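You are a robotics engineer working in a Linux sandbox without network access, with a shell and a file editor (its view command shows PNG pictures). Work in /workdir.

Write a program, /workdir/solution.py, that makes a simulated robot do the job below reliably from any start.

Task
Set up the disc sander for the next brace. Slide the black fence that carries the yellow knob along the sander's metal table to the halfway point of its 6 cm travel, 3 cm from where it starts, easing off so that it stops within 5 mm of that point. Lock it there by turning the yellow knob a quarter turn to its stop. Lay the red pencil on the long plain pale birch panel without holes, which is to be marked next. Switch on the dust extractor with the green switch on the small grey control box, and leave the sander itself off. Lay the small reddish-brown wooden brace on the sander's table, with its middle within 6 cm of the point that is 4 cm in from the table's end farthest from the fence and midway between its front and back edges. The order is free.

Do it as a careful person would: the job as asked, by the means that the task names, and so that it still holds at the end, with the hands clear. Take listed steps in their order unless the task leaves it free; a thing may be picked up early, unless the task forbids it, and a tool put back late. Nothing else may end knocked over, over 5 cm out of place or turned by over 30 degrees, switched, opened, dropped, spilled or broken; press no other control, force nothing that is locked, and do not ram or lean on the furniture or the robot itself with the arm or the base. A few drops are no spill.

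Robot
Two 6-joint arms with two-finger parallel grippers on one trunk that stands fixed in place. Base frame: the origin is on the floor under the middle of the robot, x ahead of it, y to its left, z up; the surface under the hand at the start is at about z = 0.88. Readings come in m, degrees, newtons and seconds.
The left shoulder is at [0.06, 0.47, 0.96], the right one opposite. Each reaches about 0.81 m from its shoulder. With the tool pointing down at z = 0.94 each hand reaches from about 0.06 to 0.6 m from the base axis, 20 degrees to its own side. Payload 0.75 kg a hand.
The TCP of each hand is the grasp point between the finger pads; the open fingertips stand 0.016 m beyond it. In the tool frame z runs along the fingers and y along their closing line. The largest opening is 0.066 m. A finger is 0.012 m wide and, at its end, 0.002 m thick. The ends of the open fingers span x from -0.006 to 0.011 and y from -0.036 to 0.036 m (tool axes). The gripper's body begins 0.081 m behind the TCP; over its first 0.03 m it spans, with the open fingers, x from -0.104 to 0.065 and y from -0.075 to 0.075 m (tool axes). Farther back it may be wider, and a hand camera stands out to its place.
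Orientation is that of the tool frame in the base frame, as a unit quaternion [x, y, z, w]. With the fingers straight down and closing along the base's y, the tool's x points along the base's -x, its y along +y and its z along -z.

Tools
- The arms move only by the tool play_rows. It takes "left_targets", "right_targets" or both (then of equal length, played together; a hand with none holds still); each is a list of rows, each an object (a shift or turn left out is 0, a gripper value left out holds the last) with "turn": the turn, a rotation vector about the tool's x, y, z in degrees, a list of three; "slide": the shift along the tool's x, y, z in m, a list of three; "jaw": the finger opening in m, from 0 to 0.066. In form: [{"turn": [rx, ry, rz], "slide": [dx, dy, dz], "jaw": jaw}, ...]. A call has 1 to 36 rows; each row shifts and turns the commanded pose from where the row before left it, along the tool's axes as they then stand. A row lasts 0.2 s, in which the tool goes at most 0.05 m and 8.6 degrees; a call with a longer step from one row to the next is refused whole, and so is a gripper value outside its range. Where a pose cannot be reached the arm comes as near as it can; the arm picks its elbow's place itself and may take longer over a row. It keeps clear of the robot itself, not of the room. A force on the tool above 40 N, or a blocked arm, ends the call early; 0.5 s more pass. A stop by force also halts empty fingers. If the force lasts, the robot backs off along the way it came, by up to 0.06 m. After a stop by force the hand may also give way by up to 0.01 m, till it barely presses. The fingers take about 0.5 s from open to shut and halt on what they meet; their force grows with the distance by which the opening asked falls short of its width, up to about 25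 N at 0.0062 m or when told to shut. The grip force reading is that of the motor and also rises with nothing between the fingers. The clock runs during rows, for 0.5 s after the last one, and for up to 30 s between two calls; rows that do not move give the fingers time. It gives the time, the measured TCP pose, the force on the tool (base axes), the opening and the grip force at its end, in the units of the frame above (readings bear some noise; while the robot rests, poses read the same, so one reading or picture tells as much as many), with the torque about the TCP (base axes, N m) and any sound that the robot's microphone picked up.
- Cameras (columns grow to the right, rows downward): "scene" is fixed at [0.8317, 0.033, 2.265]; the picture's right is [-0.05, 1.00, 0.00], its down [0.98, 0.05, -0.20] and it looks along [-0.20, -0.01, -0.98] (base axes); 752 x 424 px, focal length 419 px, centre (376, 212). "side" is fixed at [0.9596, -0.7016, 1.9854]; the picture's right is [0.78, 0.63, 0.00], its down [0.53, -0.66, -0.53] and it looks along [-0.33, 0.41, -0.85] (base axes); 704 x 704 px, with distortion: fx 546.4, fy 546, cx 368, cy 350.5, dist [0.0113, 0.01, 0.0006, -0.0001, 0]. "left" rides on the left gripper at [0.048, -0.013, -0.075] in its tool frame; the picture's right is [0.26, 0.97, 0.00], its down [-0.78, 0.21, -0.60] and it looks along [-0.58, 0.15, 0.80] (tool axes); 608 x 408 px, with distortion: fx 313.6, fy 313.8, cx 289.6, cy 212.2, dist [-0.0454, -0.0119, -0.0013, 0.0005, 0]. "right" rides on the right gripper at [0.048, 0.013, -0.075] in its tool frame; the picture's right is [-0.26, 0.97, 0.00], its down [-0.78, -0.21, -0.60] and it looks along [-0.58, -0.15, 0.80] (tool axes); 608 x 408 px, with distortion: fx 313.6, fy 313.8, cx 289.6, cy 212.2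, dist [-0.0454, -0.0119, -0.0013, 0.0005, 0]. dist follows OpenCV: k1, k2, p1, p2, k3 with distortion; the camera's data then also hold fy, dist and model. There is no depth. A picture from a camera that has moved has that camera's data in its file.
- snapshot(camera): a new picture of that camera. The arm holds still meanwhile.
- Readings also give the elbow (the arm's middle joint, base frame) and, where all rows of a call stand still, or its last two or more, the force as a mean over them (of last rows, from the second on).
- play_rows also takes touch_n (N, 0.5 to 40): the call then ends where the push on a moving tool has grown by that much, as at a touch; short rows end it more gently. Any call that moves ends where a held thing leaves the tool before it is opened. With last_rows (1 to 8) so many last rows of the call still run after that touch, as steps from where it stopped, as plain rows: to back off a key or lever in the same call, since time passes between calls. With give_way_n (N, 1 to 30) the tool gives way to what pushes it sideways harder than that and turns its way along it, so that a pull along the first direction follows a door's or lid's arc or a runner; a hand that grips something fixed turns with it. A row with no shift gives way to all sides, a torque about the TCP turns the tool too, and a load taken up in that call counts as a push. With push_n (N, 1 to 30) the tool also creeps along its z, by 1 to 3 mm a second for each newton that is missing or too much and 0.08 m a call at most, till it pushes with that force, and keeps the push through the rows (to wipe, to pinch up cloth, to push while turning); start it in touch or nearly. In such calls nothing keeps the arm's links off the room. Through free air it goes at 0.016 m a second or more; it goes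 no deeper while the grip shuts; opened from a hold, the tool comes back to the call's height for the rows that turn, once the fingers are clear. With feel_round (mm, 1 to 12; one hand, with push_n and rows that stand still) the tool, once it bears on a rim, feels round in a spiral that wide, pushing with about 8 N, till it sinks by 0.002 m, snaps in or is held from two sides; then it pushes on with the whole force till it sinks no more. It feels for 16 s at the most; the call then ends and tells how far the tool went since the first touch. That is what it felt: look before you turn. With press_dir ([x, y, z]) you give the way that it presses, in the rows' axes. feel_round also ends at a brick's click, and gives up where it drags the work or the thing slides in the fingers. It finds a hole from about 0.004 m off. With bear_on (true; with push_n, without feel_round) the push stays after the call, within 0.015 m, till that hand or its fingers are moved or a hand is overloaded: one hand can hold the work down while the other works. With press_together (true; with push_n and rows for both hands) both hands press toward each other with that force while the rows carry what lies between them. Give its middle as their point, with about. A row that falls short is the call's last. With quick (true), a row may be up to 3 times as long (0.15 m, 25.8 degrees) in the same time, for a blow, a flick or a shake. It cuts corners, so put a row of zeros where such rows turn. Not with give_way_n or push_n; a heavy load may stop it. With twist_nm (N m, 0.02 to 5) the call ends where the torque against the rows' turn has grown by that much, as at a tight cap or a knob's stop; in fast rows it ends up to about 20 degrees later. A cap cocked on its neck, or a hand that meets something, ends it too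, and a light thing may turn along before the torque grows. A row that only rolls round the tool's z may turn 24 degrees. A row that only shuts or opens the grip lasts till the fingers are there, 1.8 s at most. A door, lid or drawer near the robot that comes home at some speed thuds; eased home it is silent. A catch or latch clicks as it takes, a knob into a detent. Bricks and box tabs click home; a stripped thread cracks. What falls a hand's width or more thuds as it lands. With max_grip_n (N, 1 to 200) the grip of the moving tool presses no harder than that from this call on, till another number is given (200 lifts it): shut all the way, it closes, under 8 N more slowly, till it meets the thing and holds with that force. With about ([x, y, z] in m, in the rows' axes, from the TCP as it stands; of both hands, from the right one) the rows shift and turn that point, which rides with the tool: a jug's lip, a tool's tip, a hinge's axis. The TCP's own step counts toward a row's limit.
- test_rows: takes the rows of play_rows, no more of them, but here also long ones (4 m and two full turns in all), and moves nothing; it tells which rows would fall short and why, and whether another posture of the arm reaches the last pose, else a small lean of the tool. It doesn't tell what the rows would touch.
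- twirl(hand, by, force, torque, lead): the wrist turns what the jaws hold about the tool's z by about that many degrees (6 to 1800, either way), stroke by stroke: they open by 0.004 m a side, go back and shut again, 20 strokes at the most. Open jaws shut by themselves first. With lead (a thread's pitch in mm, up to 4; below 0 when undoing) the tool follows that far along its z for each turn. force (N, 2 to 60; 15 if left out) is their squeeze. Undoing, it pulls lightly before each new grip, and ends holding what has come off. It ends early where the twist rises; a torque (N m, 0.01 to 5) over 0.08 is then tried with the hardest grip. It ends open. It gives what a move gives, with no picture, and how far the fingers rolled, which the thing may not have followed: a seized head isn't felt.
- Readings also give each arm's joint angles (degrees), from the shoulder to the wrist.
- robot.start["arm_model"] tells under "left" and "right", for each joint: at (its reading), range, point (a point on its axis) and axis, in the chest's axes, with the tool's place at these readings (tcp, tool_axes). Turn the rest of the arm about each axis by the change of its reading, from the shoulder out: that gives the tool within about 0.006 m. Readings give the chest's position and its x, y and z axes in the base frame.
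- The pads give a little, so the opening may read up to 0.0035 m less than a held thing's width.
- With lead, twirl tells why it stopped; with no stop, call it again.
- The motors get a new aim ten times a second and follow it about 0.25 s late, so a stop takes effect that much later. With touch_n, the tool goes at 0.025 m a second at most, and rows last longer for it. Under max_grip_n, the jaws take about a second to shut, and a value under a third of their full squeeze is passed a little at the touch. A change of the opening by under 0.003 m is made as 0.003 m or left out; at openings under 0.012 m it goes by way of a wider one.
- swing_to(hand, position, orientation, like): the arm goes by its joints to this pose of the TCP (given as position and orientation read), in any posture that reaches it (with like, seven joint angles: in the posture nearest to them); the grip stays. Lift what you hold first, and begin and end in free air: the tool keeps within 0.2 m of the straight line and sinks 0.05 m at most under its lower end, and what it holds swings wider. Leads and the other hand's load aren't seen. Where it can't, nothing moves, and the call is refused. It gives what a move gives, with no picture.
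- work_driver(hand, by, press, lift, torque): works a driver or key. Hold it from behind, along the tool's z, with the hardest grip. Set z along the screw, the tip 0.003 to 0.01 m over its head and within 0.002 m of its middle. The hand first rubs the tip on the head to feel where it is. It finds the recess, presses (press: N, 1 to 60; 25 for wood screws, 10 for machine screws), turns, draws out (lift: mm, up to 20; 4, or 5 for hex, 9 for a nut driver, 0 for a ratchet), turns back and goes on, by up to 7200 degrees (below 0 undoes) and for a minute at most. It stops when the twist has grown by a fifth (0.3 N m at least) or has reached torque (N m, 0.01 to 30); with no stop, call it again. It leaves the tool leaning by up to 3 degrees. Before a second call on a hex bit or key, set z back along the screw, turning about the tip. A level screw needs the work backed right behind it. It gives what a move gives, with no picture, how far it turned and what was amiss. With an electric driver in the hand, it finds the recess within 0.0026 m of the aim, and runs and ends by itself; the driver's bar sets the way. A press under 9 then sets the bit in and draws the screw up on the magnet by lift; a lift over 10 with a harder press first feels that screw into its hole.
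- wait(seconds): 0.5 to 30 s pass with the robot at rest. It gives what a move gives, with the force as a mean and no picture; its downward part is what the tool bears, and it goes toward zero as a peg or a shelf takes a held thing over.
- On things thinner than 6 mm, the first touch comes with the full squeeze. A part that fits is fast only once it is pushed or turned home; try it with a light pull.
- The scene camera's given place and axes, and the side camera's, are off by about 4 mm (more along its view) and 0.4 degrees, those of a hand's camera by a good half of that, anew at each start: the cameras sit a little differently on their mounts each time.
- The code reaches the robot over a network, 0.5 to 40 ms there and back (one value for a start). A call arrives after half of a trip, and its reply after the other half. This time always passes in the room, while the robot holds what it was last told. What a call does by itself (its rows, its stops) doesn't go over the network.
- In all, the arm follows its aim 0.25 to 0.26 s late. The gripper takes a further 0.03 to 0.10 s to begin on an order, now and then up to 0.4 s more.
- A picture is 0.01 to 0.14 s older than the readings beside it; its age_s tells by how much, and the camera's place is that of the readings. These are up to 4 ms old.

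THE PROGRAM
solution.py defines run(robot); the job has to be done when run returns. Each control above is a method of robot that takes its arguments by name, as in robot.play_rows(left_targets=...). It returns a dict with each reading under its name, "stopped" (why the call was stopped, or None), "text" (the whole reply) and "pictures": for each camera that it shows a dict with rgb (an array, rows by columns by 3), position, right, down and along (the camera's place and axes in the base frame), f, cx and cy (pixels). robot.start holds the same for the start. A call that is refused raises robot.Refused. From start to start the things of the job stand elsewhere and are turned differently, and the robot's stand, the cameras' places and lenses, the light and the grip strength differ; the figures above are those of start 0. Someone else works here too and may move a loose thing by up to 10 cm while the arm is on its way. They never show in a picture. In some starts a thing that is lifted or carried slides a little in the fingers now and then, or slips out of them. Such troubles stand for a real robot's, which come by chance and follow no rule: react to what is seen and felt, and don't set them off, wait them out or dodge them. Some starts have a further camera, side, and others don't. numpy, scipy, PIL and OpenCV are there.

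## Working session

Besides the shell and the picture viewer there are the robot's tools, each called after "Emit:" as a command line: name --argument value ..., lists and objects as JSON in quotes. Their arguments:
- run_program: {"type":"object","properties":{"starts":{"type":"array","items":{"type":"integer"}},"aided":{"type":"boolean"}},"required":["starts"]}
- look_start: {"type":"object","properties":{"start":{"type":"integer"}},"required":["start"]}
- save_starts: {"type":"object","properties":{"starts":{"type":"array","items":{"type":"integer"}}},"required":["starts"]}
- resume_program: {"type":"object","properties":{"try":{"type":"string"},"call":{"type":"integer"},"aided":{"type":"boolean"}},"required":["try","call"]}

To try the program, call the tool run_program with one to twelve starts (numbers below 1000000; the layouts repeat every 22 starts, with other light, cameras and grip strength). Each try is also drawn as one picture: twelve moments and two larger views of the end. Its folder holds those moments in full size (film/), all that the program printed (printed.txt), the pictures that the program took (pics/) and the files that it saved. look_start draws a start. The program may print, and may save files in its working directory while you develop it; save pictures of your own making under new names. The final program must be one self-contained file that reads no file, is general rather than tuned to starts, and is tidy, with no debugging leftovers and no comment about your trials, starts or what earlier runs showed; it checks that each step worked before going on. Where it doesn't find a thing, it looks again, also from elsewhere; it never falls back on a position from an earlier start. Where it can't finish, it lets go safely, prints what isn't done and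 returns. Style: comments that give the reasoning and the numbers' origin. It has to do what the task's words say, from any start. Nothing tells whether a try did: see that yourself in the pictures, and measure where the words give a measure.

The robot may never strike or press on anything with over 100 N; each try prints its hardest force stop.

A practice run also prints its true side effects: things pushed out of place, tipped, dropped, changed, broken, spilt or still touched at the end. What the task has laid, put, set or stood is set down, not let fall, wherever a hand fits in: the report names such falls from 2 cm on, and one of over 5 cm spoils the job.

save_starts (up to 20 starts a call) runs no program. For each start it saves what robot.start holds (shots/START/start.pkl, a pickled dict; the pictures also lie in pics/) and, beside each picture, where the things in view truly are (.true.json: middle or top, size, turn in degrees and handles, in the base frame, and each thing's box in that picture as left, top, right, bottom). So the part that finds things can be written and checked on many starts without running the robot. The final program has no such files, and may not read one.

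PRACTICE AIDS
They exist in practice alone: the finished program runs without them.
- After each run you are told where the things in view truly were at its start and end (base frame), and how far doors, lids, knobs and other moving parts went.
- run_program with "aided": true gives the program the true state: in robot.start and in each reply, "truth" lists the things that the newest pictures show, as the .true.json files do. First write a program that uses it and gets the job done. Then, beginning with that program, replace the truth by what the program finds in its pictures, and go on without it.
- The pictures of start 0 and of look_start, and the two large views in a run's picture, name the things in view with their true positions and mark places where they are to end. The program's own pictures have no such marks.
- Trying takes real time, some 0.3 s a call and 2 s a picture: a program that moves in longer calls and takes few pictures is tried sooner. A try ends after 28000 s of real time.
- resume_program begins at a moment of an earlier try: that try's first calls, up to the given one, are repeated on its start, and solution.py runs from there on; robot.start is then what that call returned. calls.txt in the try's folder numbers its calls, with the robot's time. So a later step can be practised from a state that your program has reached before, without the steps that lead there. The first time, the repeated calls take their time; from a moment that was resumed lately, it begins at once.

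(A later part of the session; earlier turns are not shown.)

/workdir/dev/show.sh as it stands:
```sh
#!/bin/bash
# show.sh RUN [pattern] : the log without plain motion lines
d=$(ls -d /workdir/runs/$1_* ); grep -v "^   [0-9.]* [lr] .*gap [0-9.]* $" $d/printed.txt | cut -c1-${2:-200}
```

```bash
cd /workdir/dev; cat src/p4.py src/p5.py
```

```text
# ------------------------------------------------------------------------- what is known

class Belief:
    """Kalman filter over named blocks of numbers: the things' states and the arms' errors."""

    def __init__(self):
        self.mean, self.cov, self.slots = np.zeros(0), np.zeros((0, 0)), {}
        self.random = np.random.default_rng(0)
        self.reset('play', np.zeros(6), np.ones(6))

    def __getitem__(self, name):
        return self.mean[self.slots[name]]

    def __contains__(self, name):
        return name in self.slots

    def reset(self, name, mean, sigma, first=0):
        """Set a block's numbers from the first one on, and forget what was known about them."""
        if name not in self.slots:
            self.slots[name] = len(self.mean) + np.arange(len(mean))
            self.mean, self.cov = np.pad(self.mean, (0, len(mean))), np.pad(self.cov, (0, len(mean)))
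        i = self.slots[name][first:first + len(mean)]
        self.mean[i] = mean
        self.cov[i] = self.cov[:, i] = 0
        self.cov[i, i] = np.square(sigma)

    def loosen(self, name, sigma):
        i = self.slots[name]
        self.cov[i, i] += np.square(sigma)

    def copy(self):
        other = copy.copy(self)
        other.mean, other.cov = self.mean.copy(), self.cov.copy()
        return other


class Fit:
    """The most likely state after one picture of a hand, given the belief before it.

    The unknowns u are whitened: the state is mean + root @ u, with u standard normal.
    """
    NOISE = 2.0     # pixels; more than an edge's own noise, as errors along one edge go together

    def __init__(self, belief, view, thing, mask, found=None):
        belief = belief.copy()
        self.belief, self.view, self.thing, self.mask = belief, view, thing, mask
        # No two pictures fit one model of the arm exactly, so each gets a little play of its own.
        belief.reset('play', np.zeros(6), [0.0004] * 3 + [0.15] * 3)
        self.names = [name for name in (view.arm.name, 'play', thing.name) if name]
        self.slots = np.concatenate([belief.slots[name] for name in self.names])
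        self.root = np.linalg.cholesky(belief.cov[np.ix_(self.slots, self.slots)])
        self.u, self.cov = np.zeros(len(self.slots)), np.eye(len(self.slots))
        self.support = np.zeros(len(thing.frames(belief)))
        if found is not None:
            self.start_at(found)
        for _ in range(2):
            if not self.sweep():
                return
        for width in (3, 2, 1.5, 1.2):
            self.refine(width)

    def state(self, u):
        values = self.belief.mean.copy()
        values[self.slots] += self.root @ u
        return {name: values[self.belief.slots[name]] for name in self.names}

    def parts(self, u):
        """The pose of each part in the camera's frame."""
        state = self.state(u)
        to_camera = inv(self.view.camera(state))
        return [to_camera @ frame for frame in self.thing.frames(state)]

    def project(self, points, u):
        return np.vstack([self.view.pixels(apply(T, p)) for T, p in zip(self.parts(u), points)])

    def slopes(self, points):
        """How the points' pixels move with each unknown."""
        pixels = self.project(points, self.u)
        steps = 0.001 * np.eye(len(self.u))
        return pixels, np.stack([self.project(points, self.u + step) - pixels for step in steps], -1) / 0.001

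    def start_at(self, found):
        """Move the thing's marks to where the search saw them, which is good to about 3 mm."""
        seen = apply(inv(self.view.camera(self.belief)) @ found, self.thing.marks)
        noise = 0.003 * self.view.focal[0] / seen[:, 2].mean()
        for _ in range(3):
            pixels, J = self.slopes([self.thing.marks])
            J, miss = J.reshape(-1, len(self.u)) / noise, (self.view.pixels(seen) - pixels).ravel() / noise
            self.cov = inv(np.eye(len(self.u)) + J.T @ J)
            self.u = self.cov @ J.T @ (miss + J @ self.u)

    def measure(self, reach=None):
        """For each edge point in view: its part, its slopes across the edge, the contrast there."""
        parts = self.parts(self.u)
        groups = self.thing.edges([inv(T)[:3, 3] for T in parts])
        rows, part = np.vstack(groups), np.repeat(np.arange(len(groups)), [len(g) for g in groups])
        pixels, J = self.slopes([g[:, :3] for g in groups])
        along = unit(self.project([g[:, :3] + 1e-4 * g[:, 3:6] for g in groups], self.u) - pixels)
        outward = self.project([g[:, :3] + 1e-4 * g[:, 6:9] for g in groups], self.u) - pixels
        normals = along[:, ::-1] * (1, -1)
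        normals *= np.where((normals * outward).sum(1) < 0, -1, 1)[:, None]
        seen = sample(self.mask, pixels) > 0.99
        points = np.vstack([apply(T, g[:, :3]) for T, g in zip(parts, groups)])
        for k, box in self.thing.blinds():
            back = inv(parts[k])
            seen &= (part == k) | ~box.hides(back[:3, 3], apply(back, points))
        if seen.sum() < 10:
            return None
        J = np.einsum('nd,ndu->nu', normals, J)[seen]
        if reach is None:
            reach = int(np.clip(4 * np.sqrt(np.einsum('nu,uv,nv->n', J, self.cov, J).max()), 8, 70))
        self.pixels = pixels[seen]
        return (part[seen], J,
                *self.view.edge_strength(self.mask, pixels[seen], normals[seen], rows[seen, 9:], reach))

    def sweep(self):
        """Find the best of the many ways to match the edges, by sampling ever more narrowly."""
        measured = self.measure()
        if measured is None:
            return False
        _, J, steps, strength = measured
        strength = strength / (strength + 0.12)
        root = np.linalg.cholesky(self.cov)
        basis = root @ np.linalg.svd(J @ root, full_matrices=False)[2][:8].T    # all that shows
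        mean, cov = np.zeros(basis.shape[1]), 1.5 * np.eye(basis.shape[1])
        rows = np.arange(len(J))
        for _ in range(8):
            tries = self.belief.random.multivariate_normal(mean, cov, 1500)
            shift = tries @ (J @ basis).T
            blurred = gaussian_filter1d(strength, max(1.0, 0.4 * shift.std(0).mean()), axis=1)
            index = np.clip(np.rint(2 * (shift - steps[0])).astype(int), 0, len(steps) - 1)
            score = blurred[rows, index].sum(1) - 0.25 * ((self.u + tries @ basis.T) ** 2).sum(1)
            best = tries[np.argsort(-score)[:60]]
            mean, cov = best.mean(0), 0.8 * np.cov(best.T) + 0.2 * cov
        self.u = self.u + basis @ mean
        self.cov = 0.25 * self.cov
        return True

    def refine(self, width):
        """One Gauss-Newton step toward the edges within about this many pixels."""
        measured = self.measure(8)
        if measured is None:
            self.support[:] = 0
            return
        part, J, steps, strength = measured
        places, sure = edge_peaks(steps, strength)
        votes = sure ** 2 * np.exp(-0.5 * (places / width) ** 2)
        total = votes.sum(1)
        miss, self.hits = (votes * places).sum(1) / (total + 1e-9), total / (total + 0.05)
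        weight = self.hits / self.NOISE ** 2
        self.cov = inv(np.eye(len(self.u)) + J.T @ (J * weight[:, None]))
        self.u = self.cov @ J.T @ (weight * (miss + J @ self.u))
        # The share of each part's edges that the picture shows; a few points alone don't count.
        self.support = np.array([self.hits[part == k].sum() / max((part == k).sum(), 15)
                                 for k in range(len(self.support))])

    def quality(self):
        """Edges that are really there count for a fit, an unlikely state against it."""
        return 0.5 * (self.support.mean() + self.support.min()) - 0.003 * self.u @ self.u

    def update(self, belief):
        gain = self.belief.cov[:, self.slots] @ inv(self.root).T
        belief.mean = self.belief.mean + gain @ self.u
        belief.cov = self.belief.cov - gain @ (np.eye(len(self.u)) - self.cov) @ gain.T
        belief.reset('play', np.zeros(6), np.ones(6))


# ---------------------------------------------------------------------------------- arms

JOINTS = [0, 1, 3, 4, 5, 6]     # the third of the seven readings belongs to no joint


def finger_corners(gap, side, margin=0.0):
    """A finger is a wedge: thin at its tip, 42 mm thick at its root 65 mm behind the TCP."""
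    tip = lattice((-0.002 - margin, 0.011 + margin), (-margin, 0.003 + margin), [TIP + margin])
    root = lattice((-0.015 - margin, 0.026 + margin), (-margin, 0.042 + margin), [-0.065])
    return (np.vstack([tip, root]) + (0, gap / 2, 0)) * (1, side, 1)


class HandView(View):
    """A picture of a hand's camera, whose true pose depends on the arm's errors."""

    def __init__(self, picture, arm, gap):
        super().__init__(picture)
        self.arm = arm
        tool = self.given_pose @ inv(arm.mount)
        self.joints = arm.chain.solve(tool, arm.chain.guess(tool))
        to_camera = inv(self.camera(arm.belief)) @ self.tool(arm.belief)
        self.clear = self.without(*[apply(to_camera, finger_corners(gap, side, 0.001)) for side in (-1, 1)])

    def tool(self, state):
        play = state['play']
        return self.arm.true_pose(self.joints, state) @ pose(play[:3], play[3:])

    def camera(self, state):
        error = state[self.arm.name]
        return self.tool(state) @ self.arm.mount @ pose(error[9:12], error[12:15])


class Chain:
    """An arm's kinematics, from the robot's own model."""

    def __init__(self, start, name):
        model = start['arm_model'][name]
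        chest = pose(start['chest position'], turn_of(np.array(start['chest axes']).T))
        self.rest, self.range = np.array(model['at'])[JOINTS], np.array(model['range'])[JOINTS]
        self.axes = unit(np.array(model['axis'])[JOINTS]) @ chest[:3, :3].T
        self.points = apply(chest, np.array(model['point'])[JOINTS])
        self.tool = chest @ pose(model['tcp'], turn_of(np.array(model['tool_axes']).T))
        self.shoulder, elbow, wrist = self.points[[1, 2, 4]]
        self.span = norm(elbow - self.shoulder) + norm(wrist - elbow)
        self.wrist = apply(inv(self.tool), wrist)       # in the tool's frame

    def links(self, joints):
        """How far each link is from where it rests."""
        T, links = np.eye(4), []
        for axis, point, angle in zip(self.axes, self.points, joints - self.rest):
            step = pose(turn=axis * angle)
            step[:3, 3] = point - step[:3, :3] @ point
            T = T @ step
            links.append(T)
        return np.array(links)

    def pose(self, joints):
        return self.links(joints)[-1] @ self.tool

    def pose_and_slopes(self, joints):
        """The tool's pose, and its shift and turn for each radian of each joint."""
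        links = self.links(joints)
        T = links[-1] @ self.tool
        axes = np.einsum('jab,jb->ja', links[:, :3, :3], self.axes)
        points = np.einsum('jab,jb->ja', links[:, :3, :3], self.points) + links[:, :3, 3]
        return T, np.hstack([np.cross(axes, T[:3, 3] - points), axes]).T

    def guess(self, target):
        """The resting posture, with the waist and the roll turned toward a pose."""
        joints = self.rest.copy()
        x, y, _ = apply(target, self.wrist) - self.shoulder
        joints[0] = np.degrees(np.arctan2(y, x)) * self.axes[0, 2]
        R = inv(self.pose(joints)) @ target
        roll = np.degrees(np.arctan2(R[1, 0] - R[0, 1], R[0, 0] + R[1, 1]))
        joints[5] += roll * (self.axes[5] @ self.tool[:3, 2])
        return joints

    def solve(self, target, joints):
        """The joints for a pose, by Newton steps from the given ones; None if there are none."""
        joints = np.array(joints, float)
        for _ in range(40):
            T, J = self.pose_and_slopes(joints)
            miss = pose_miss(target, T)
            if np.abs(miss).max() < 1e-6:
                return joints
            step = np.linalg.solve(J.T @ J + 1e-6 * np.eye(6), J.T @ miss)
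            joints += np.degrees(step) * min(1, 0.4 / np.abs(step).max())
        return None


class Arm:
    # Its errors: six joint offsets, a shift of the whole arm, and the camera's shift and turn
    # on its mount. Their sizes follow the description: some millimetres, 2 to 6 degrees in all.
    ERRORS = np.r_[1.5, 1.5, 1.5, 3, 2.5, 2.5, [0.007] * 3, [0.003] * 3, [0.3] * 3]

    def __init__(self, robot, name, belief):
        self.robot, self.name, self.belief = robot, name, belief
        self.chain, self.reply = Chain(robot.start, name), robot.start
        self.mount = inv(self.read_pose()) @ View(robot.start['pictures'][name]).given_pose
        self.command = self.home = self.joints()
        self.way = np.ones(6)       # which way each joint last turned
        self.calibrate_mount()

    def calibrate_mount(self):
        """Begin with no knowledge of the errors but what the first picture of the fingers gives."""
        self.belief.reset(self.name, np.zeros(15), self.ERRORS)
        view = HandView(self.robot.start['pictures'][self.name], self, WIDE_OPEN)
        fit = max((Fit(self.belief, view, Fingers(view), np.ones_like(view.clear)) for _ in range(3)), key=Fit.quality)
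        if fit.quality() > 0.5:
            fit.update(self.belief)
        self.lens = HandView(self.robot.start['pictures'][self.name], self, WIDE_OPEN)
        self.open_view = cv2.GaussianBlur(self.lens.clear, (0, 0), 12, borderType=cv2.BORDER_CONSTANT)

    def reading(self, what):
        return self.reply[f'{self.name}_{what}']

    def gap(self):
        return self.reading('finger_gap')

    def read_pose(self):
        return pose(self.reading('position'), Rotation.from_quat(self.reading('orientation')).as_rotvec(degrees=True))

    def joints(self):
        """The pose is read more finely than the joints' angles, so they are taken from it."""
        coarse = np.array(self.reading('joint angles'))[JOINTS]
        fine = self.chain.solve(self.read_pose(), coarse)
        return coarse if fine is None else fine

    def true_pose(self, joints, state):
        error = state[self.name]
        return moved(self.chain.pose(joints + error[:6]), error[6:9])

    def tool(self):
        return self.true_pose(self.joints(), self.belief)

    def reach(self, target, near=None, spare=0.01):
        """The joints that truly put the tool there; None unless that leaves some reach to spare."""
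        chain, error = self.chain, self.belief[self.name]
        target = moved(target, -error[6:9])
        if norm(apply(target, chain.wrist) - chain.shoulder) > chain.span - spare:
            return None
        joints = chain.solve(target, chain.guess(target) if near is None else near + error[:6])
        if joints is None:
            return None
        joints -= error[:6]
        margin = min(2 + 300 * spare, 6)
        inside = (joints > chain.range[:, 0] + margin) & (joints < chain.range[:, 1] - margin)
        # With a nearly straight wrist the forearm would spin round for the least move.
        return joints if inside.all() and joints[4] > 15 else None

    def sight(self, tool, points):
        """From 0 to 1, how well the camera would see these points from a pose, jaws wide open."""
        pixels = self.lens.pixels(apply(inv(tool @ self.mount @ pose(self.belief[self.name][9:12])), points))
        return sample(self.open_view, pixels).mean()

    def snapshot(self):
        return HandView(self.robot.snapshot(camera=self.name)['pictures'][self.name], self, self.gap())

    def trail(self, joints, way):
        """How far a joint stays behind its command, through friction, when turning this way.

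        Measured on free moves, and taken a little short so as never to overshoot. Lifting,
        the shoulder trails by far the most, in proportion to the lever of the arm's weight.
        """
        trail = np.array([0.12, 0.2, 0.24, 0.28, 0.32, 0.24]) * way
        if way[1] < 0:
            trail[1] = -6.5 * norm((self.chain.pose(joints)[:3, 3] - self.chain.shoulder)[:2]) ** 2
        return trail

    def send(self, commands, jaw=None):
        """Play joint commands as rows, cut to a row's limits of 0.05 m and 8.6 degrees."""
        rows, last = [], self.chain.pose(self.command)
        for target in map(self.chain.pose, commands):
            step = inv(last) @ target
            count = int(max(norm(step[:3, 3]) / 0.045, norm(turn_of(step)) / 8)) + 1
            for left in range(count, 0, -1):
                step = inv(last) @ between(last, target, 1 / left)
                rows.append({'slide': step[:3, 3].tolist(), 'turn': turn_of(step).tolist()})
                last = last @ step
        if jaw is not None:
            rows[0]['jaw'] = float(jaw)
        for first in range(0, len(rows), 36):
            self.reply = self.robot.play_rows(**{f'{self.name}_targets': rows[first:first + 36]})
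            if self.reply['stopped']:
                self.command = self.joints()        # a stop sets the command to where the arm is
                raise Failed(f"the {self.name} arm was stopped: {self.reply['stopped']}")
        self.command = commands[-1]

    def follow(self, path, jaw=None):
        """Go through these joint angles, one to a row, leading each joint by what it trails."""
        commands, last = [], self.joints()
        # The errors change with the posture, so the farther the arm goes the less they are known.
        distance = norm((self.chain.pose(path[-1]) - self.chain.pose(last))[:3, 3])
        self.belief.loosen(self.name, np.sqrt(distance) * np.r_[[0.3] * 6, [0.002] * 3, [0] * 6])
        for joints in path:
            turning = np.abs(joints - last) > 0.05
            self.way = np.where(turning, np.sign(joints - last), self.way)
            last = np.where(turning, joints, last)
            commands.append(joints + self.trail(joints, self.way))
        self.send(commands, jaw)

    def settle(self, target, within, tries=4):
        """Nudge the tool until it is this near the target.

        To turn the shoulder back, its command would have to cross 2 degrees of friction,
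        which it doesn't do finely. So the other joints make up for it then.
        """
        weights = np.r_[1, 1, 1, [0.1] * 3]     # a degree of turn counts like 2 mm
        for _ in range(tries):
            joints, miss = self.joints(), pose_miss(target, self.tool())
            if norm(miss[:3]) < within:
                return
            J = self.chain.pose_and_slopes(joints)[1] * weights[:, None]
            for _ in range(2):
                step = np.degrees(np.linalg.solve(J.T @ J + 2e-3 * np.eye(6), J.T @ (weights * miss)))
                if step[1] * self.way[1] >= 0:
                    break
                J[:, 1] = 0
            way = np.where(np.abs(step) > 0.05, np.sign(step), self.way)
            step = np.clip(step, -1, 1) + 0.5 * (self.trail(joints, way) - self.trail(joints, self.way))
            self.way = way
            self.send([self.command + step / 2, self.command + step])

    def line(self, target, step):
        """Joint angles along the straight way to a pose, easing in and out."""
        start, joints, path = self.tool(), self.joints(), []
        count = int(max(norm((target - start)[:3, 3]), 0.003 * norm(turn_of(inv(start) @ target))) / step) + 2
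        for share in eased(count):
            joints = self.reach(between(start, target, share), joints, spare=0.001)
            if joints is None:
                raise Failed(f'the {self.name} arm cannot go straight there')
            path.append(joints)
        return path

    def move(self, target, step=0.012, jaw=None, within=None):
        """Move straight, by about `step` a row; with within, go on until the tool is that near."""
        self.follow(self.line(target, step), jaw)
        if within:
            self.settle(target, within)

    def swing(self, goal, step=0.03, jaw=None):
        """Turn all joints evenly to the goal."""
        now = self.joints()
        length = norm((self.chain.pose(goal) - self.chain.pose(now))[:3, 3])
        count = int(max(length, 0.005 * np.abs(goal - now).max()) / step) + 2
        self.follow([now + share * (goal - now) for share in eased(count)], jaw)

    def grip(self, width):
        self.send([self.command], width)
        return self.gap()


def eased(count):
    """Shares of the way, in count steps that start and end slowly."""
    share = np.arange(1, count + 1) / count
    return share - 0.8 * np.sin(2 * np.pi * share) / (2 * np.pi)
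```

```bash
cd /workdir/dev; cat src/p6.py
```

```text
# --------------------------------------------------------------------------- the workshop

# Points on the gripper's body (its extent is the description's) and on the wrist behind it.
BODY = np.vstack([lattice(np.linspace(-0.104, 0.065, 8), spread(0.075, 7), (-0.081, -0.125)),
                  lattice((-0.035, 0.035), (-0.035, 0.035), (-0.16, -0.2, -0.24))])


def finger_points(gap):
    corners = np.stack([finger_corners(gap, side).reshape(2, 4, 3) for side in (-1, 1)], 1)
    return np.vstack([(corners[0] + share * (corners[1] - corners[0])).reshape(-1, 3)
                      for share in np.linspace(0, 1, 6)])


class Workshop:
    """The arms, what is known about the things, and the means to look and to get about."""
    CLUTTER_TOP = BENCH + 0.11      # a single picture gives no heights; taken as a hand high
    CELL = 0.005

    def __init__(self, robot):
        self.robot, self.belief = robot, Belief()
        self.arms = [Arm(robot, name, self.belief) for name in ('left', 'right')]
        self.sander, self.box, self.panel = Sander(), ControlBox(), Panel()
        self.brace, self.pencil = Brace(), Pencil()
        self.things = (self.sander, self.box, self.panel, self.brace, self.pencil)
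        # The part of the bench that lies before the robot and within its reach.
        self.middle, self.extent = np.array([0.52, 0.0]), np.array([0.3, 0.75])
        for thing in self.things:
            self.belief.reset(thing.name, *thing.first_state())
        self.located = set()
        self.clutter = None

    def frame(self, thing):
        return thing.frame(self.belief)

    def height_under(self, place):
        """The top of what a loose thing would lie on here: the panel, or else the bench."""
        if self.panel in self.located:
            x, y, _ = apply(inv(self.frame(self.panel)), [*place, 0])
            if -0.06 < x < 0.54 and abs(y) < 0.098:
                return self.panel.height(self.belief)
        return BENCH

    def put(self, belief, thing, x, y, yaw, floor=None):
        """Note a thing as found by its colours: to about 12 mm and 8 degrees."""
        if floor is None:
            floor = self.height_under((x, y)) if thing.loose else BENCH
        belief.reset(thing.name, (x, y, floor + thing.above_bench, yaw), (0.012, 0.012, 0.001, 8))

    def mask_for(self, view, thing):
        """The pixels in which the thing may be: the sander hides what is lower than its table."""
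        if thing is self.sander or self.sander not in self.located or thing.height(self.belief) > BENCH + 0.1:
            return view.clear
        to_camera = inv(view.camera(self.belief)) @ self.frame(self.sander)
        return view.without(*[apply(to_camera, box.corners()) for box in self.sander.solids[:3]])

    # ----- looking

    def overview(self, things, picture=None):
        """Look for things in the scene camera's picture, and note what else stands on the bench."""
        view = View(picture or self.robot.snapshot(camera='scene')['pictures']['scene'])
        for thing in things:
            self.put(self.belief, thing, *self.belief[thing.name][[0, 1, 3]], BENCH)
            score, *place = search(view, self.belief, thing, self.mask_for(view, thing), self.middle, self.extent, thing.yaws)
            self.located.discard(thing)
            if score > thing.sure:
                self.put(self.belief, thing, *place)
                self.located.add(thing)
        self.map_clutter(view)

    def map_clutter(self, view):
        """How far each spot of the bench is from anything unknown: what is darker and less yellow."""
        to_camera = inv(view.given_pose)
        xs, ys = (middle + np.arange(-extent, extent, self.CELL) for middle, extent in zip(self.middle, self.extent))
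        cells = lattice(xs, ys, [BENCH])
        known = [apply(self.frame(thing), Box(box.centre, box.half + 0.012).corners())
                 for thing in self.located for box in thing.solids]
        known += [apply(arm.tool(), np.vstack([BODY, finger_points(WIDE_OPEN)])) for arm in self.arms]
        pixels = view.pixels(apply(to_camera, cells))
        seen = sample(view.without(*[apply(to_camera, corners) for corners in known]), pixels) > 0.99
        colours = sample(view.log, pixels)
        bench = np.median(colours[seen & (colours @ DARK < np.percentile(colours[seen] @ DARK, 30))], 0)
        clutter = seen & ((colours - bench) @ (DARK + 4 * RED - 2 * YELLOW) > 0.85)     # shadows stay under 0.7
        clutter = cv2.morphologyEx(clutter.reshape(len(xs), -1).astype(np.uint8), cv2.MORPH_OPEN, np.ones((3, 3)))
        clutter[:3] = 0         # the bench's own front edge
        self.clutter = self.CELL * cv2.distanceTransform(1 - clutter, cv2.DIST_L2, 5)

    def look(self, arm, thing, reach=0.08, view=None):
        """Measure the thing in a picture of this hand. A loose one may have been moved by `reach`."""
        view, belief = view or arm.snapshot(), self.belief
        mask = self.mask_for(view, thing)
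        x, y, z, yaw = belief[thing.name][:4]
        _, *place = search(view, belief, thing, mask, np.array([x, y]), reach, thing.yaws)
        place[2] = yaw + wrap(place[2] - yaw, 180)
        found = level(place[0], place[1], z, place[2])
        fits = [Fit(belief, view, thing, mask, start) for start in (None, found, found)]
        best = max(fits, key=Fit.quality)
        if thing.loose or thing not in self.located:
            anew = belief.copy()
            self.put(anew, thing, *place, z - thing.above_bench if z > BENCH + 0.1 else None)
            fit = Fit(anew, view, thing, mask, found)
            if fit.quality() > best.quality() + 0.06:
                best = fit
        if best.quality() < 0.6:        # true matches reach 0.7 to 0.9, chance ones about 0.5
            return False
        best.update(belief)
        self.located.add(thing)
        return True

    def viewpoints(self, arm, thing, near, backs):
        """Joint angles from which the thing shows, best first; all are close to the pose `near`."""
        points, options = thing.key_points(self.belief), []
        for back, shift, tip, side in itertools.product(backs, (0, 0.03, 0.06), (0, -15, 15, -30), (0, -0.03, 0.03)):
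            tool = near @ pose(turn=(0, tip, 0)) @ pose((shift, side, -back))
            cost = 3 * (1 - arm.sight(tool, points)) + 2 * (shift + abs(side) + abs(back - backs[0])) + abs(tip) / 150
            options.append((cost, tool))
        found = 0
        for _, tool in sorted(options, key=lambda option: option[0]):
            joints = arm.reach(tool, spare=0.02)
            if joints is not None and self.room(tool, WIDE_OPEN) > 0.02:
                yield joints
                found += 1
                if found > 20:
                    return

    def inspect(self, arm, thing, near, backs=(0.08, 0.11, 0.14), reach=0.08):
        """Go and measure the thing; where one picture doesn't do, try from two other places."""
        for joints in itertools.islice(self.viewpoints(arm, thing, near, backs), 0, None, 8):
            self.travel(arm, joints, WIDE_OPEN)
            if self.look(arm, thing, reach):
                return True
        return False

    def sweep(self, thing):
        """Last resort: each hand looks down on the bench from several places."""
        for arm in sorted(self.arms, key=lambda arm: norm(arm.chain.shoulder[:2] - self.belief[thing.name][:2])):
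            inward = -np.sign(arm.chain.shoulder[1])
            for heading, radius in itertools.product((30, 0, 60), (0.25, 0.38)):
                way = level(*arm.chain.shoulder[:2], 0, inward * heading)
                tool = way @ tool_pose((radius, 0, BENCH + 0.28), 0, 0)
                joints = arm.reach(tool)
                if joints is None or self.room(tool, WIDE_OPEN) < 0.02:
                    continue
                self.travel(arm, joints, WIDE_OPEN)
                self.located.discard(thing)
                self.put(self.belief, thing, *apply(way, (radius + 0.1, 0, 0))[:2], 0, BENCH)
                if self.look(arm, thing, 0.3):
                    return
            self.park(arm)
        self.located.discard(thing)
        raise Failed(f'the {thing.name} is nowhere to be seen')

    def find(self, thing):
        """Make sure that there is a place to go to: from the scene camera, or else from the hands'."""
        if thing not in self.located:
            for arm in self.arms:
                self.park(arm)
            self.overview([thing])
        if thing not in self.located:
            self.sweep(thing)

    # ----- getting about

    def room(self, tool, gap, but=None, load=None):
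        """The least distance from the hand to anything. `but` is the thing the fingers are after."""
        fingers, body = apply(tool, finger_points(gap)), apply(tool, BODY)
        if load is not None:
            body = np.vstack([body, apply(tool, load)])
        points = np.vstack([fingers, body])
        least = (points if but is None else body)[:, 2].min() - BENCH
        for thing in self.located:
            frames = thing.frames(self.belief)
            for part, box in [(0, box) for box in thing.solids] + thing.blinds():
                least = min(least, box.distance(apply(inv(frames[part]), body if thing is but else points)).min())
        cells = (points[:, :2] - self.middle + self.extent) / self.CELL
        cells = np.clip(np.rint(cells).astype(int), 0, np.array(self.clutter.shape) - 1)
        beside, above = self.clutter[cells[:, 0], cells[:, 1]], points[:, 2] - self.CLUTTER_TOP
        return min(least, np.where(beside > 0, np.hypot(beside, np.maximum(above, 0)), above).min())

    def travel(self, arm, goal, jaw=None, load=None):
        """Go to these joint angles: directly where that is clear, else by way of higher places."""
        start, gap = arm.joints(), max(arm.gap(), jaw or 0)

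        def room_at(joints):
            return self.room(arm.true_pose(joints, self.belief), gap, load=load)

        def raised(joints, rise):
            # Up, and in toward the shoulder as far as the reach demands.
            tool = arm.true_pose(joints, self.belief)
            inward = unit((arm.chain.shoulder - tool[:3, 3]) * (1, 1, 0))
            options = (arm.reach(moved(tool, back * inward + (0, 0, rise)), joints) for back in np.arange(0, 0.2, 0.02))
            return next((joints for joints in options if joints is not None), None)

        def tucked(joints):
            return np.r_[joints[0], arm.home[1:5], joints[5]]

        # An end of the way may itself be close to something; the way need be no better than that.
        wanted = min(0.03, 0.8 * room_at(start), 0.8 * room_at(goal))
        outs = [None] + [raised(start, rise) for rise in (0.05, 0.12)] + [tucked(start)]
        ins = [None] + [raised(goal, rise) for rise in (0.05, 0.12)] + [tucked(goal)]
        best = (-np.inf, None)
        for i, k in sorted(itertools.product(range(4), repeat=2), key=sum):
            stops = [joints for joints in (start, outs[i], ins[k], goal) if joints is not None]
            least = min(room_at(a + share * (b - a)) for a, b in zip(stops, stops[1:]) for share in np.linspace(0, 1, 12))
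            if least > best[0]:
                best = (least, stops)
            if least >= wanted:
                break
        for joints in best[1][1:]:
            arm.swing(joints, 0.03 if load is None else 0.02, jaw)

    def park(self, arm):
        if np.abs(arm.joints() - arm.home).max() > 5:
            self.travel(arm, arm.home, WIDE_OPEN)

    def back_off(self, arm, distance=0.05):
        arm.move(arm.tool() @ pose((0, 0, -distance)))
```

```bash
cd /workdir/dev; cat src/p7.py
```

```text
# ------------------------------------------------------------------------------- the job

class Job(Workshop):
    TRAVEL = 0.030          # half of the fence's 6 cm
    QUARTER = 90

    # ----- fence and knob

    def knob_grip(self, stance, travel, turn):
        """The pose that holds the wing by its flat sides, with the tool's axis through its middle.

        The knob is too far for a hand from straight above. A leaning hand turns it by
        rolling alone, the wing pivoting between the pads as in a universal joint.
        """
        heading, tilt, first_roll = stance
        sander = self.frame(self.sander)
        wing = sander @ level(0, -travel, 0, -turn)
        tool = tool_pose(wing[:3, 3], heading, tilt)
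        x, y, _ = tool[:3, :3].T @ wing[:3, 0]
        # The roll grows with the turn; of its two solutions, take the one that goes on from the first.
        roll = first_roll + turn + wrap(np.degrees(np.arctan2(y, x)) - first_roll - turn, 180)
        # The tips go 7 mm past the wing's middle, which keeps them off the fence below.
        return tool @ pose(turn=(0, 0, roll)) @ pose((0, 0, 0.007 - TIP))

    def knob_stance(self):
        """The arm and the way to lean that reach the knob most nearly upright."""
        knob = self.frame(self.sander)[:3, 3]
        for tilt, arm in itertools.product(range(10, 60, 2), self.arms):
            x, y, _ = knob - arm.chain.shoulder
            heading = np.degrees(np.arctan2(y, x))
            # The camera is to be on the near side, where it sees the table, halfway through the turn.
            first_roll = wrap(heading - self.belief[self.sander.name][3] + 45, 180) - 45
            stance = (heading, tilt, first_roll)
            grips = [self.knob_grip(stance, travel, turn) for travel, turn in ((0, 0), (self.TRAVEL, 0), (self.TRAVEL, 105))]
            if all(arm.reach(grip, spare=0.028) is not None for grip in grips):
                return arm, stance
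        raise Failed('the knob is out of reach')

    def take_knob(self, arm, stance):
        def grip():
            return self.knob_grip(stance, *self.belief[self.sander.name][4:])

        self.travel(arm, self.need(arm, grip() @ pose((0, 0, -0.04))), WIDE_OPEN)
        self.look(arm, self.sander)
        arm.move(grip() @ pose((0, 0, -0.018)), 0.005, jaw=0.028, within=0.003)
        arm.move(grip(), 0.003, within=0.0015)
        # The wing is 8 mm thick; leaning pads stand up to 15 mm apart on it.
        if not 0.003 < arm.grip(0) < 0.02:
            raise Failed('the fingers missed the knob')

    def leave_knob(self, arm, stance):
        arm.grip(0.024)
        self.back_off(arm, 0.04)

    def measure_knob(self, arm, stance, backs=(0.06, 0.09, 0.12)):
        if not self.inspect(arm, self.sander, self.knob_grip(stance, *self.belief[self.sander.name][4:]), backs):
            self.located.discard(self.sander)
            raise Failed('the sander does not show clearly')
        return self.belief[self.sander.name][4:]

    def slide_fence(self, arm, stance):
        travel, turn = self.belief[self.sander.name][4:]
        self.take_knob(arm, stance)
        start = arm.tool()
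        along = -self.frame(self.sander)[:3, 1]
        try:
            arm.move(moved(start, (self.TRAVEL - travel) * along), 0.002, within=0.003)
        finally:
            travel += (arm.tool() - start)[:3, 3] @ along
            self.belief.reset(self.sander.name, (travel, turn), (0.003, 6), first=4)
        self.leave_knob(arm, stance)

    def turn_knob(self, arm, stance, to):
        """Turn the knob to either of its stops, and 12 degrees on for the give in wrist and pads."""
        travel, turn = self.belief[self.sander.name][4:]
        self.take_knob(arm, stance)
        self.belief.reset(self.sander.name, (travel, (turn + to) / 2), (0.003, 45), first=4)
        held = arm.command.copy()
        start, end = (self.need(arm, self.knob_grip(stance, travel, angle))[5] for angle in (turn, to))
        end += 12 * np.sign(end - start)
        arm.send([held + (0, 0, 0, 0, 0, share * (end - start)) for share in eased(int(abs(end - start) / 4) + 2)])
        self.belief.reset(self.sander.name, (travel, to), (0.003, 20), first=4)
        self.leave_knob(arm, stance)

    def set_fence(self):
        self.find(self.sander)
        arm, stance = self.knob_stance()
        # Seen from afar and from two sides, the sander gives away this arm's errors.
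        for turn, backs in ((45, (0.15, 0.18, 0.12)), (90, (0.09, 0.12))):
            self.inspect(arm, self.sander, self.knob_grip(stance, 0, turn), backs)
        arm, stance = self.knob_stance()
        for _ in range(8):
            travel, turn = self.measure_knob(arm, stance)
            miss, locked = abs(travel - self.TRAVEL), turn > self.QUARTER - 4
            # Of the 5 mm allowed, 1.5 mm are kept for the error of measuring, and 1 mm for locking.
            if locked and miss < 0.0035:
                return
            if miss < 0.0025:
                self.turn_knob(arm, stance, self.QUARTER)
            elif turn > 20:
                self.turn_knob(arm, stance, 0)
            else:
                self.slide_fence(arm, stance)
        raise Failed('the fence does not stay at its mark, or the knob does not reach its stop')

    # ----- extractor switch

    def lever_grip(self, tilt, lean):
        """The pose that pinches the lever's head from left and right, so it can pivot in the pads."""
        head = apply(self.frame(self.box) @ pose(turn=(0, lean, 0)), (0, 0, 0.027))
        return tool_pose(head, self.belief[self.box.name][3], tilt) @ pose((-0.004, 0, 0.008 - TIP))

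    def lever_stance(self):
        for tilt, arm in itertools.product(range(10, 60, 2), self.arms):
            if arm.reach(self.lever_grip(tilt, self.box.OFF), spare=0.05) is not None:
                return arm, tilt
        raise Failed('the switch is out of reach')

    def switch_on(self):
        self.find(self.box)
        arm, tilt = self.lever_stance()
        for _ in range(4):
            # From straight ahead the lever's lean hardly shows, so it is also seen from the side.
            views = [self.inspect(arm, self.box, self.lever_grip(tilt, 0) @ pose(turn=(0, 0, roll))) for roll in (70, 0)]
            if not any(views):
                self.located.discard(self.box)
                raise Failed('the control box does not show clearly')
            lean = self.belief[self.box.name][4]
            if lean < self.box.ON + 8:
                return
            arm, tilt = self.lever_stance()
            self.travel(arm, self.need(arm, self.lever_grip(tilt, lean) @ pose((0, 0, -0.04))), WIDE_OPEN)
            self.look(arm, self.box)
            arm.move(self.lever_grip(tilt, lean), 0.005, jaw=0.03, within=0.002)
            if arm.grip(0) > 0.003:
                self.belief.reset(self.box.name, [0], [22], first=4)
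                path = [self.need(arm, self.lever_grip(tilt, lean + share * (self.box.ON - lean))) for share in eased(10)]
                arm.follow(path)
                arm.settle(self.lever_grip(tilt, self.box.ON), 0.003)
                self.belief.reset(self.box.name, [self.box.ON], [22], first=4)
            arm.grip(0.03)
            self.back_off(arm)
        raise Failed('the lever does not stay on')

    def need(self, arm, tool):
        joints = arm.reach(tool, spare=0.002)
        if joints is None:
            raise Failed(f'the {arm.name} arm cannot reach')
        return joints

    # ----- brace and pencil

    def grips(self, thing):
        """Ways to hold a long thing across its middle: (cost, the tool's pose in its frame)."""
        for heading, tilt, along in itertools.product((0, 180), thing.tilts, thing.grip_places):
            tool = tool_pose((along, 0, 0), heading, tilt) @ pose((-0.004, 0, -0.01))      # the pads' middle
            lowest = apply(tool, finger_corners(0, 1))[:, 2].min()
            rise = thing.tip_height - thing.above_bench - lowest
            yield abs(tilt) / 30 + abs(along) / 0.02, tool @ pose((0, 0, rise / tool[2, 2]))

    def brace_goal(self):
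        """4 cm in from the table's end that is far from the fence, midway across."""
        table = self.sander.table
        return self.frame(self.sander) @ pose(table.centre + (0, 0.04 - table.half[1], table.half[2] + self.brace.above_bench))

    def brace_rests(self):
        # Along the table is the tidiest. Turned, it is kept 15 mm from the disc and moved toward the front.
        for turn, inward in itertools.product((0, 15, -15, 30, -30, 45, -45, 60, -60), (0.015, 0)):
            half_across = 0.06 * abs(np.sin(np.radians(turn))) + 0.015
            shift = min(-0.005, 0.039 - half_across)
            yield abs(turn) / 40 + (0.015 - inward) * 20, self.brace_goal() @ level(shift, inward, 0, 90 + turn)

    def pencil_rests(self):
        # Only the panel's near end is bare and in reach. Across it, a little askew, the pencil has most margin.
        for turn, along in itertools.product((15, -15, 0, 30, -30), (0, -0.015)):
            yield abs(abs(turn) - 15) / 30 - along * 30, self.frame(self.panel) @ level(along, 0, self.pencil.above_bench, 90 + turn)

    def in_place(self, thing):
        if thing is self.brace:
            offset = (inv(self.brace_goal()) @ self.frame(thing))[:3, 3]
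            return norm(offset[:2]) < 0.05 and abs(offset[2]) < 0.008       # 6 cm are allowed
        ends = apply(inv(self.frame(self.panel)) @ self.frame(thing), thing.marks)
        return ends[:, 0].min() > -0.055 and np.abs(ends[:, 1]).max() < 0.093

    def strain(self, arm, tool, thing):
        """The cost of working at this pose: next to none with room around the hand and reach to spare."""
        if arm.reach(tool, spare=0.015) is None or arm.reach(self.above(arm, tool), spare=0.008) is None:
            return np.inf
        stretched = arm.reach(tool, spare=0.03) is None
        # Raised a little, so that the top which the thing lies on doesn't count as too near.
        room = min(self.room(at, thing.opening, thing) for at in (moved(tool, (0, 0, 0.007)), self.above(arm, tool)))
        return 0.5 * stretched + 100 * max(0, 0.015 - room) + 200 * max(0, -room)

    def above(self, arm, tool):
        """35 mm over a pose, and a little toward the shoulder to save reach."""
        inward = unit((arm.chain.shoulder - tool[:3, 3]) * (1, 1, 0))
        return moved(tool, 0.008 * inward + (0, 0, 0.035))

    def best_rest(self, arm, thing, grip, rests):
        return min(((cost + self.strain(arm, rest @ grip, thing), rest) for cost, rest in rests), key=first)

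    def plan(self, thing, arms, rests):
        """The arm and grip that suit both where the thing lies and where it is to lie."""
        best = (np.inf, None, None)
        options = [(cost + self.strain(arm, self.frame(thing) @ grip, thing), arm, grip)
                   for arm in arms for cost, grip in self.grips(thing)]
        for cost, arm, grip in sorted(options, key=first):
            if cost < best[0]:
                best = min(best, (cost + self.best_rest(arm, thing, grip, rests)[0], arm, grip), key=first)
        if best[1] is None:
            raise Failed(f'no grip on the {thing.name} is within reach')
        return best[1:]

    def pick(self, arm, thing, rests):
        """Take the thing, having looked once more from close by; it may have been moved meanwhile."""
        for _ in range(4):
            _, grip = self.plan(thing, [arm], rests)
            planned = self.frame(thing) @ grip
            if not self.inspect(arm, thing, planned, (0.11, 0.14, 0.08), reach=0.14):
                self.located.discard(thing)
                raise Failed(f'the {thing.name} is not where it was seen')
            if norm(pose_miss(self.frame(thing) @ grip, planned) * (1, 1, 1, 0.1, 0.1, 0.1)) > 0.025:
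                continue
            planned = self.frame(thing) @ grip
            self.travel(arm, self.need(arm, self.above(arm, planned)), WIDE_OPEN)
            if self.look(arm, thing, 0.14) and norm(pose_miss(self.frame(thing) @ grip, planned)[:3]) < 0.01:
                break
        else:
            raise Failed(f'the {thing.name} does not stay where it is seen')
        self.lower(arm, self.frame(thing) @ grip, thing.opening)
        # The pads may read up to 3.5 mm less than the thing is thick.
        if not -0.005 < arm.grip(0) - 2 * thing.body.half[1] < 0.004:
            raise Failed(f'the fingers missed the {thing.name}')
        self.located.discard(thing)
        return grip

    def lower(self, arm, tool, jaw=None):
        """Line up in free air, then sink to 1.5 mm beyond the pose; the soft joints take that up."""
        arm.move(moved(tool, (0, 0, 0.016)), 0.006, jaw, within=0.003)
        arm.move(moved(tool, (0, 0, -0.0015)), 0.003)
        short = (arm.tool() - tool)[2, 3]
        if short > 0.0015:
            arm.settle(moved(arm.tool(), (0, 0, -min(short, 0.004))), 0.001, tries=1)

    def carry(self, arm, thing, grip, rests):
        load = apply(inv(grip), lattice(spread(thing.solids[0].half[0], 7), *[spread(thing.body.half[1], 2)] * 2))
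        rest = self.best_rest(arm, thing, grip, rests)[1]
        arm.move(self.above(arm, arm.tool()), 0.008)
        self.travel(arm, self.need(arm, self.above(arm, rest @ grip)), load=load)
        self.lower(arm, rest @ grip)
        self.put(self.belief, thing, *rest[:2, 3], turn_of(rest)[2], rest[2, 3] - thing.above_bench)
        arm.grip(thing.opening - 0.006)
        arm.move(self.above(arm, arm.tool()), 0.008)
        self.located.add(thing)
        return rest

    def lay(self, thing, base, rests):
        """Lay the thing on the base at one of its rests."""
        self.find(base)
        self.find(thing)
        arm, grip = self.plan(thing, self.arms, list(rests()))
        # The base is measured first, while the fingers are empty and out of the picture's way.
        place = self.best_rest(arm, thing, grip, list(rests()))[1] @ grip
        if not self.inspect(arm, base, place, (0.13, 0.1, 0.16)):
            self.located.discard(base)
            raise Failed(f'the {base.name} does not show clearly')
        grip = self.pick(arm, thing, list(rests()))
        rest = self.carry(arm, thing, grip, list(rests()))
        if not self.inspect(arm, thing, rest @ grip, (0.1, 0.07, 0.13)):
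            self.located.discard(thing)
            raise Failed(f'the {thing.name} is not where it was laid')
        if not self.in_place(thing):
            raise Failed(f'the {thing.name} lies off its place')

    def lay_brace(self):
        self.lay(self.brace, self.sander, self.brace_rests)

    def lay_pencil(self):
        self.lay(self.pencil, self.panel, self.pencil_rests)


def run(robot):
    job = Job(robot)
    job.overview(job.things, robot.start['pictures']['scene'])
    for step in (job.set_fence, job.switch_on, job.lay_brace, job.lay_pencil):
        try:
            step()
        except Failed as trouble:
            print(trouble)
        for arm in job.arms:
            job.park(arm)
```

```bash
cd /workdir/dev; ./show.sh 009 230; ls ../runs/009_start0 | head -80
```

```text
#1 l san ok q [0.78 0.78 0.78] sup [0.81 0.78 0.88] u 2.7 [ 488.2   46.4 1100. ] [-1.1  0.   0.8] d [18.6  7.6 -5.4]  true 0.0 true 0.0
#2 l san ok q [0.81 0.81 0.81] sup [0.82 0.79 0.89] u 1.1 [ 486.9   48.5 1100.1] [-0.9  0.   1.3] d [1.2 0.2 0.8]  true 0.0 true 0.0
#3 l san ok q [0.82 0.82 0.82] sup [0.87 0.83 0.82] u 1.5 [ 487.3   48.9 1100. ] [-0.6 -0.1  0.8] d [-0.6  0.6 -0.5]  true 0.0 true 0.0
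#4 l san ok q [0.81 0.81 0.81] sup [0.87 0.85 0.8 ] u 1.2 [ 487.    49.4 1100.1] [-0.4 -0.2  0.9] d [-0.1  0.4 -0. ]  true 0.0 true 0.0
#5 l san ok q [0.69 0.69 0.69] sup [0.88 0.62 0.8 ] u 1.0 [ 487.2   49.2 1100.1] [-0.4 30.4  0.8] d [ 0.1 -2.5  0.5]  true 0.0308 true 0.0
#6 l san ok q [0.69 0.69 0.69] sup [0.88 0.61 0.8 ] u 0.7 [ 487.1   49.2 1100.1] [-0.5 30.3  0.6] d [ 0.2 -0.  -0.2]  true 0.0308 true 0.0
#7 l san ok q [0.82 0.82 0.82] sup [0.82 0.88 0.83] u 1.1 [ 487.1   49.1 1100.1] [-0.6 33.4 89.5] d [-2.3 -0.1  1.9]  true 0.0333 true 90.0
#8 l con ok q [0.8 0.8 0.8] sup [0.78 0.88] u 1.6 [603.  263.3 939.6] [-1.2 20.3] d [8.6 7.9 6.6]  true -22.0
#9 l con ok q [0.75 0.75 0.75] sup [0.71 0.89] u 1.5 [601.9 263.7 939.4] [-1.2 19.6] d [0.1 0.4 0.7]  true -22.0
#10 l con ok q [0.74 0.74 0.74] sup [0.73 0.79] u 1.2 [602.5 263.9 939.3] [-1.1 18.4] d [-1.   0.3 -0.3]  true -22.0
   75.5 l switch_on<run n10 at [595.7 263.9 972.1] lag [-0.2  2.5 -0.7  0.3  0.  -0.6] F [ 29. -11.   1.] gap 0.0102  heard: click
   76.8 l settle<switch_on n2 at [595.6 263.7 972.3] lag [-0.1  2.9 -1.  -0.7 -0.7 -0.2] F [-4.  2. -5.] gap 0.0102 stopped in row 2 (left hand): the force on the tool passed its limit at 40 N (the readings are from after the stop
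the left arm was stopped: stopped in row 2 (left hand): the force on the tool passed its limit at 40 N (the readings are from after the stop); the commanded pose is now the measured one
#11 r san ok q [0.78 0.78 0.78] sup [0.84 0.77 0.82] u 1.8 [ 490.    46.8 1100.8] [-0.2 33.1 89.7] d [ 8.9 -4.7  9.1]  true 0.0333 true 90.0
#12 r bra ok q [0.87 0.87 0.87 0.87] sup [0.87] u 0.7 [ 454.  -272.9  895.1] [-90.4] d [ 5.5  1.9 -2.6]  true [0.45, -0.27, 0.895] -90.0
#13 r bra ok q [0.9  0.9  0.9  0.67] sup [0.9] u 0.5 [ 453.4 -272.4  895.1] [-90.2] d [ 0.2 -0.5  0.3]  true [0.45, -0.27, 0.895] -90.0
#14 r bra ok q [0.56 0.54 0.52 0.62] sup [0.63] u 1.7 [ 564.1  -75.8 1078. ] [33.5] d [-66.4 -46.4  23.3]  true [0.478, -0.089, 1.077] 45.0
the brace lies off its place
#15 r pan ok q [0.89 0.89 0.89] sup [0.9] u 1.7 [ 578.4 -345.1  888.7] [-2.3] d [-12.8 -10.9   0.7] 
#16 r pen ok q [0.9 0.9 0.9 0.9] sup [0.9] u 0.4 [ 370.3 -267.4  883.9] [76.9] d [-14.6  -4.1   0.8]  true [0.369, -0.256, 0.884] -103.0
#17 r pen ok q [0.9 0.9 0.9 0.9] sup [0.9] u 0.5 [ 370.6 -267.3  884. ] [76.9] d [-0.5 -0.9 -0.9]  true [0.369, -0.256, 0.884] -103.0
#18 r pen ok q [0.9 0.9 0.9 0.9] sup [0.9] u 0.2 [ 579.5 -346.9  892.7] [103.1] d [ 0.5 -1.6  0.5]  true [0.577, -0.334, 0.893] -76.0
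calls.txt
film
film.png
fit_001.jpg
fit_002.jpg
fit_003.jpg
fit_004.jpg
fit_005.jpg
fit_006.jpg
fit_007.jpg
fit_008.jpg
fit_009.jpg
fit_010.jpg
fit_011.jpg
fit_012.jpg
fit_013.jpg
fit_014.jpg
fit_015.jpg
fit_016.jpg
fit_017.jpg
fit_018.jpg
log.pkl
pics
printed.txt
solution.py
```

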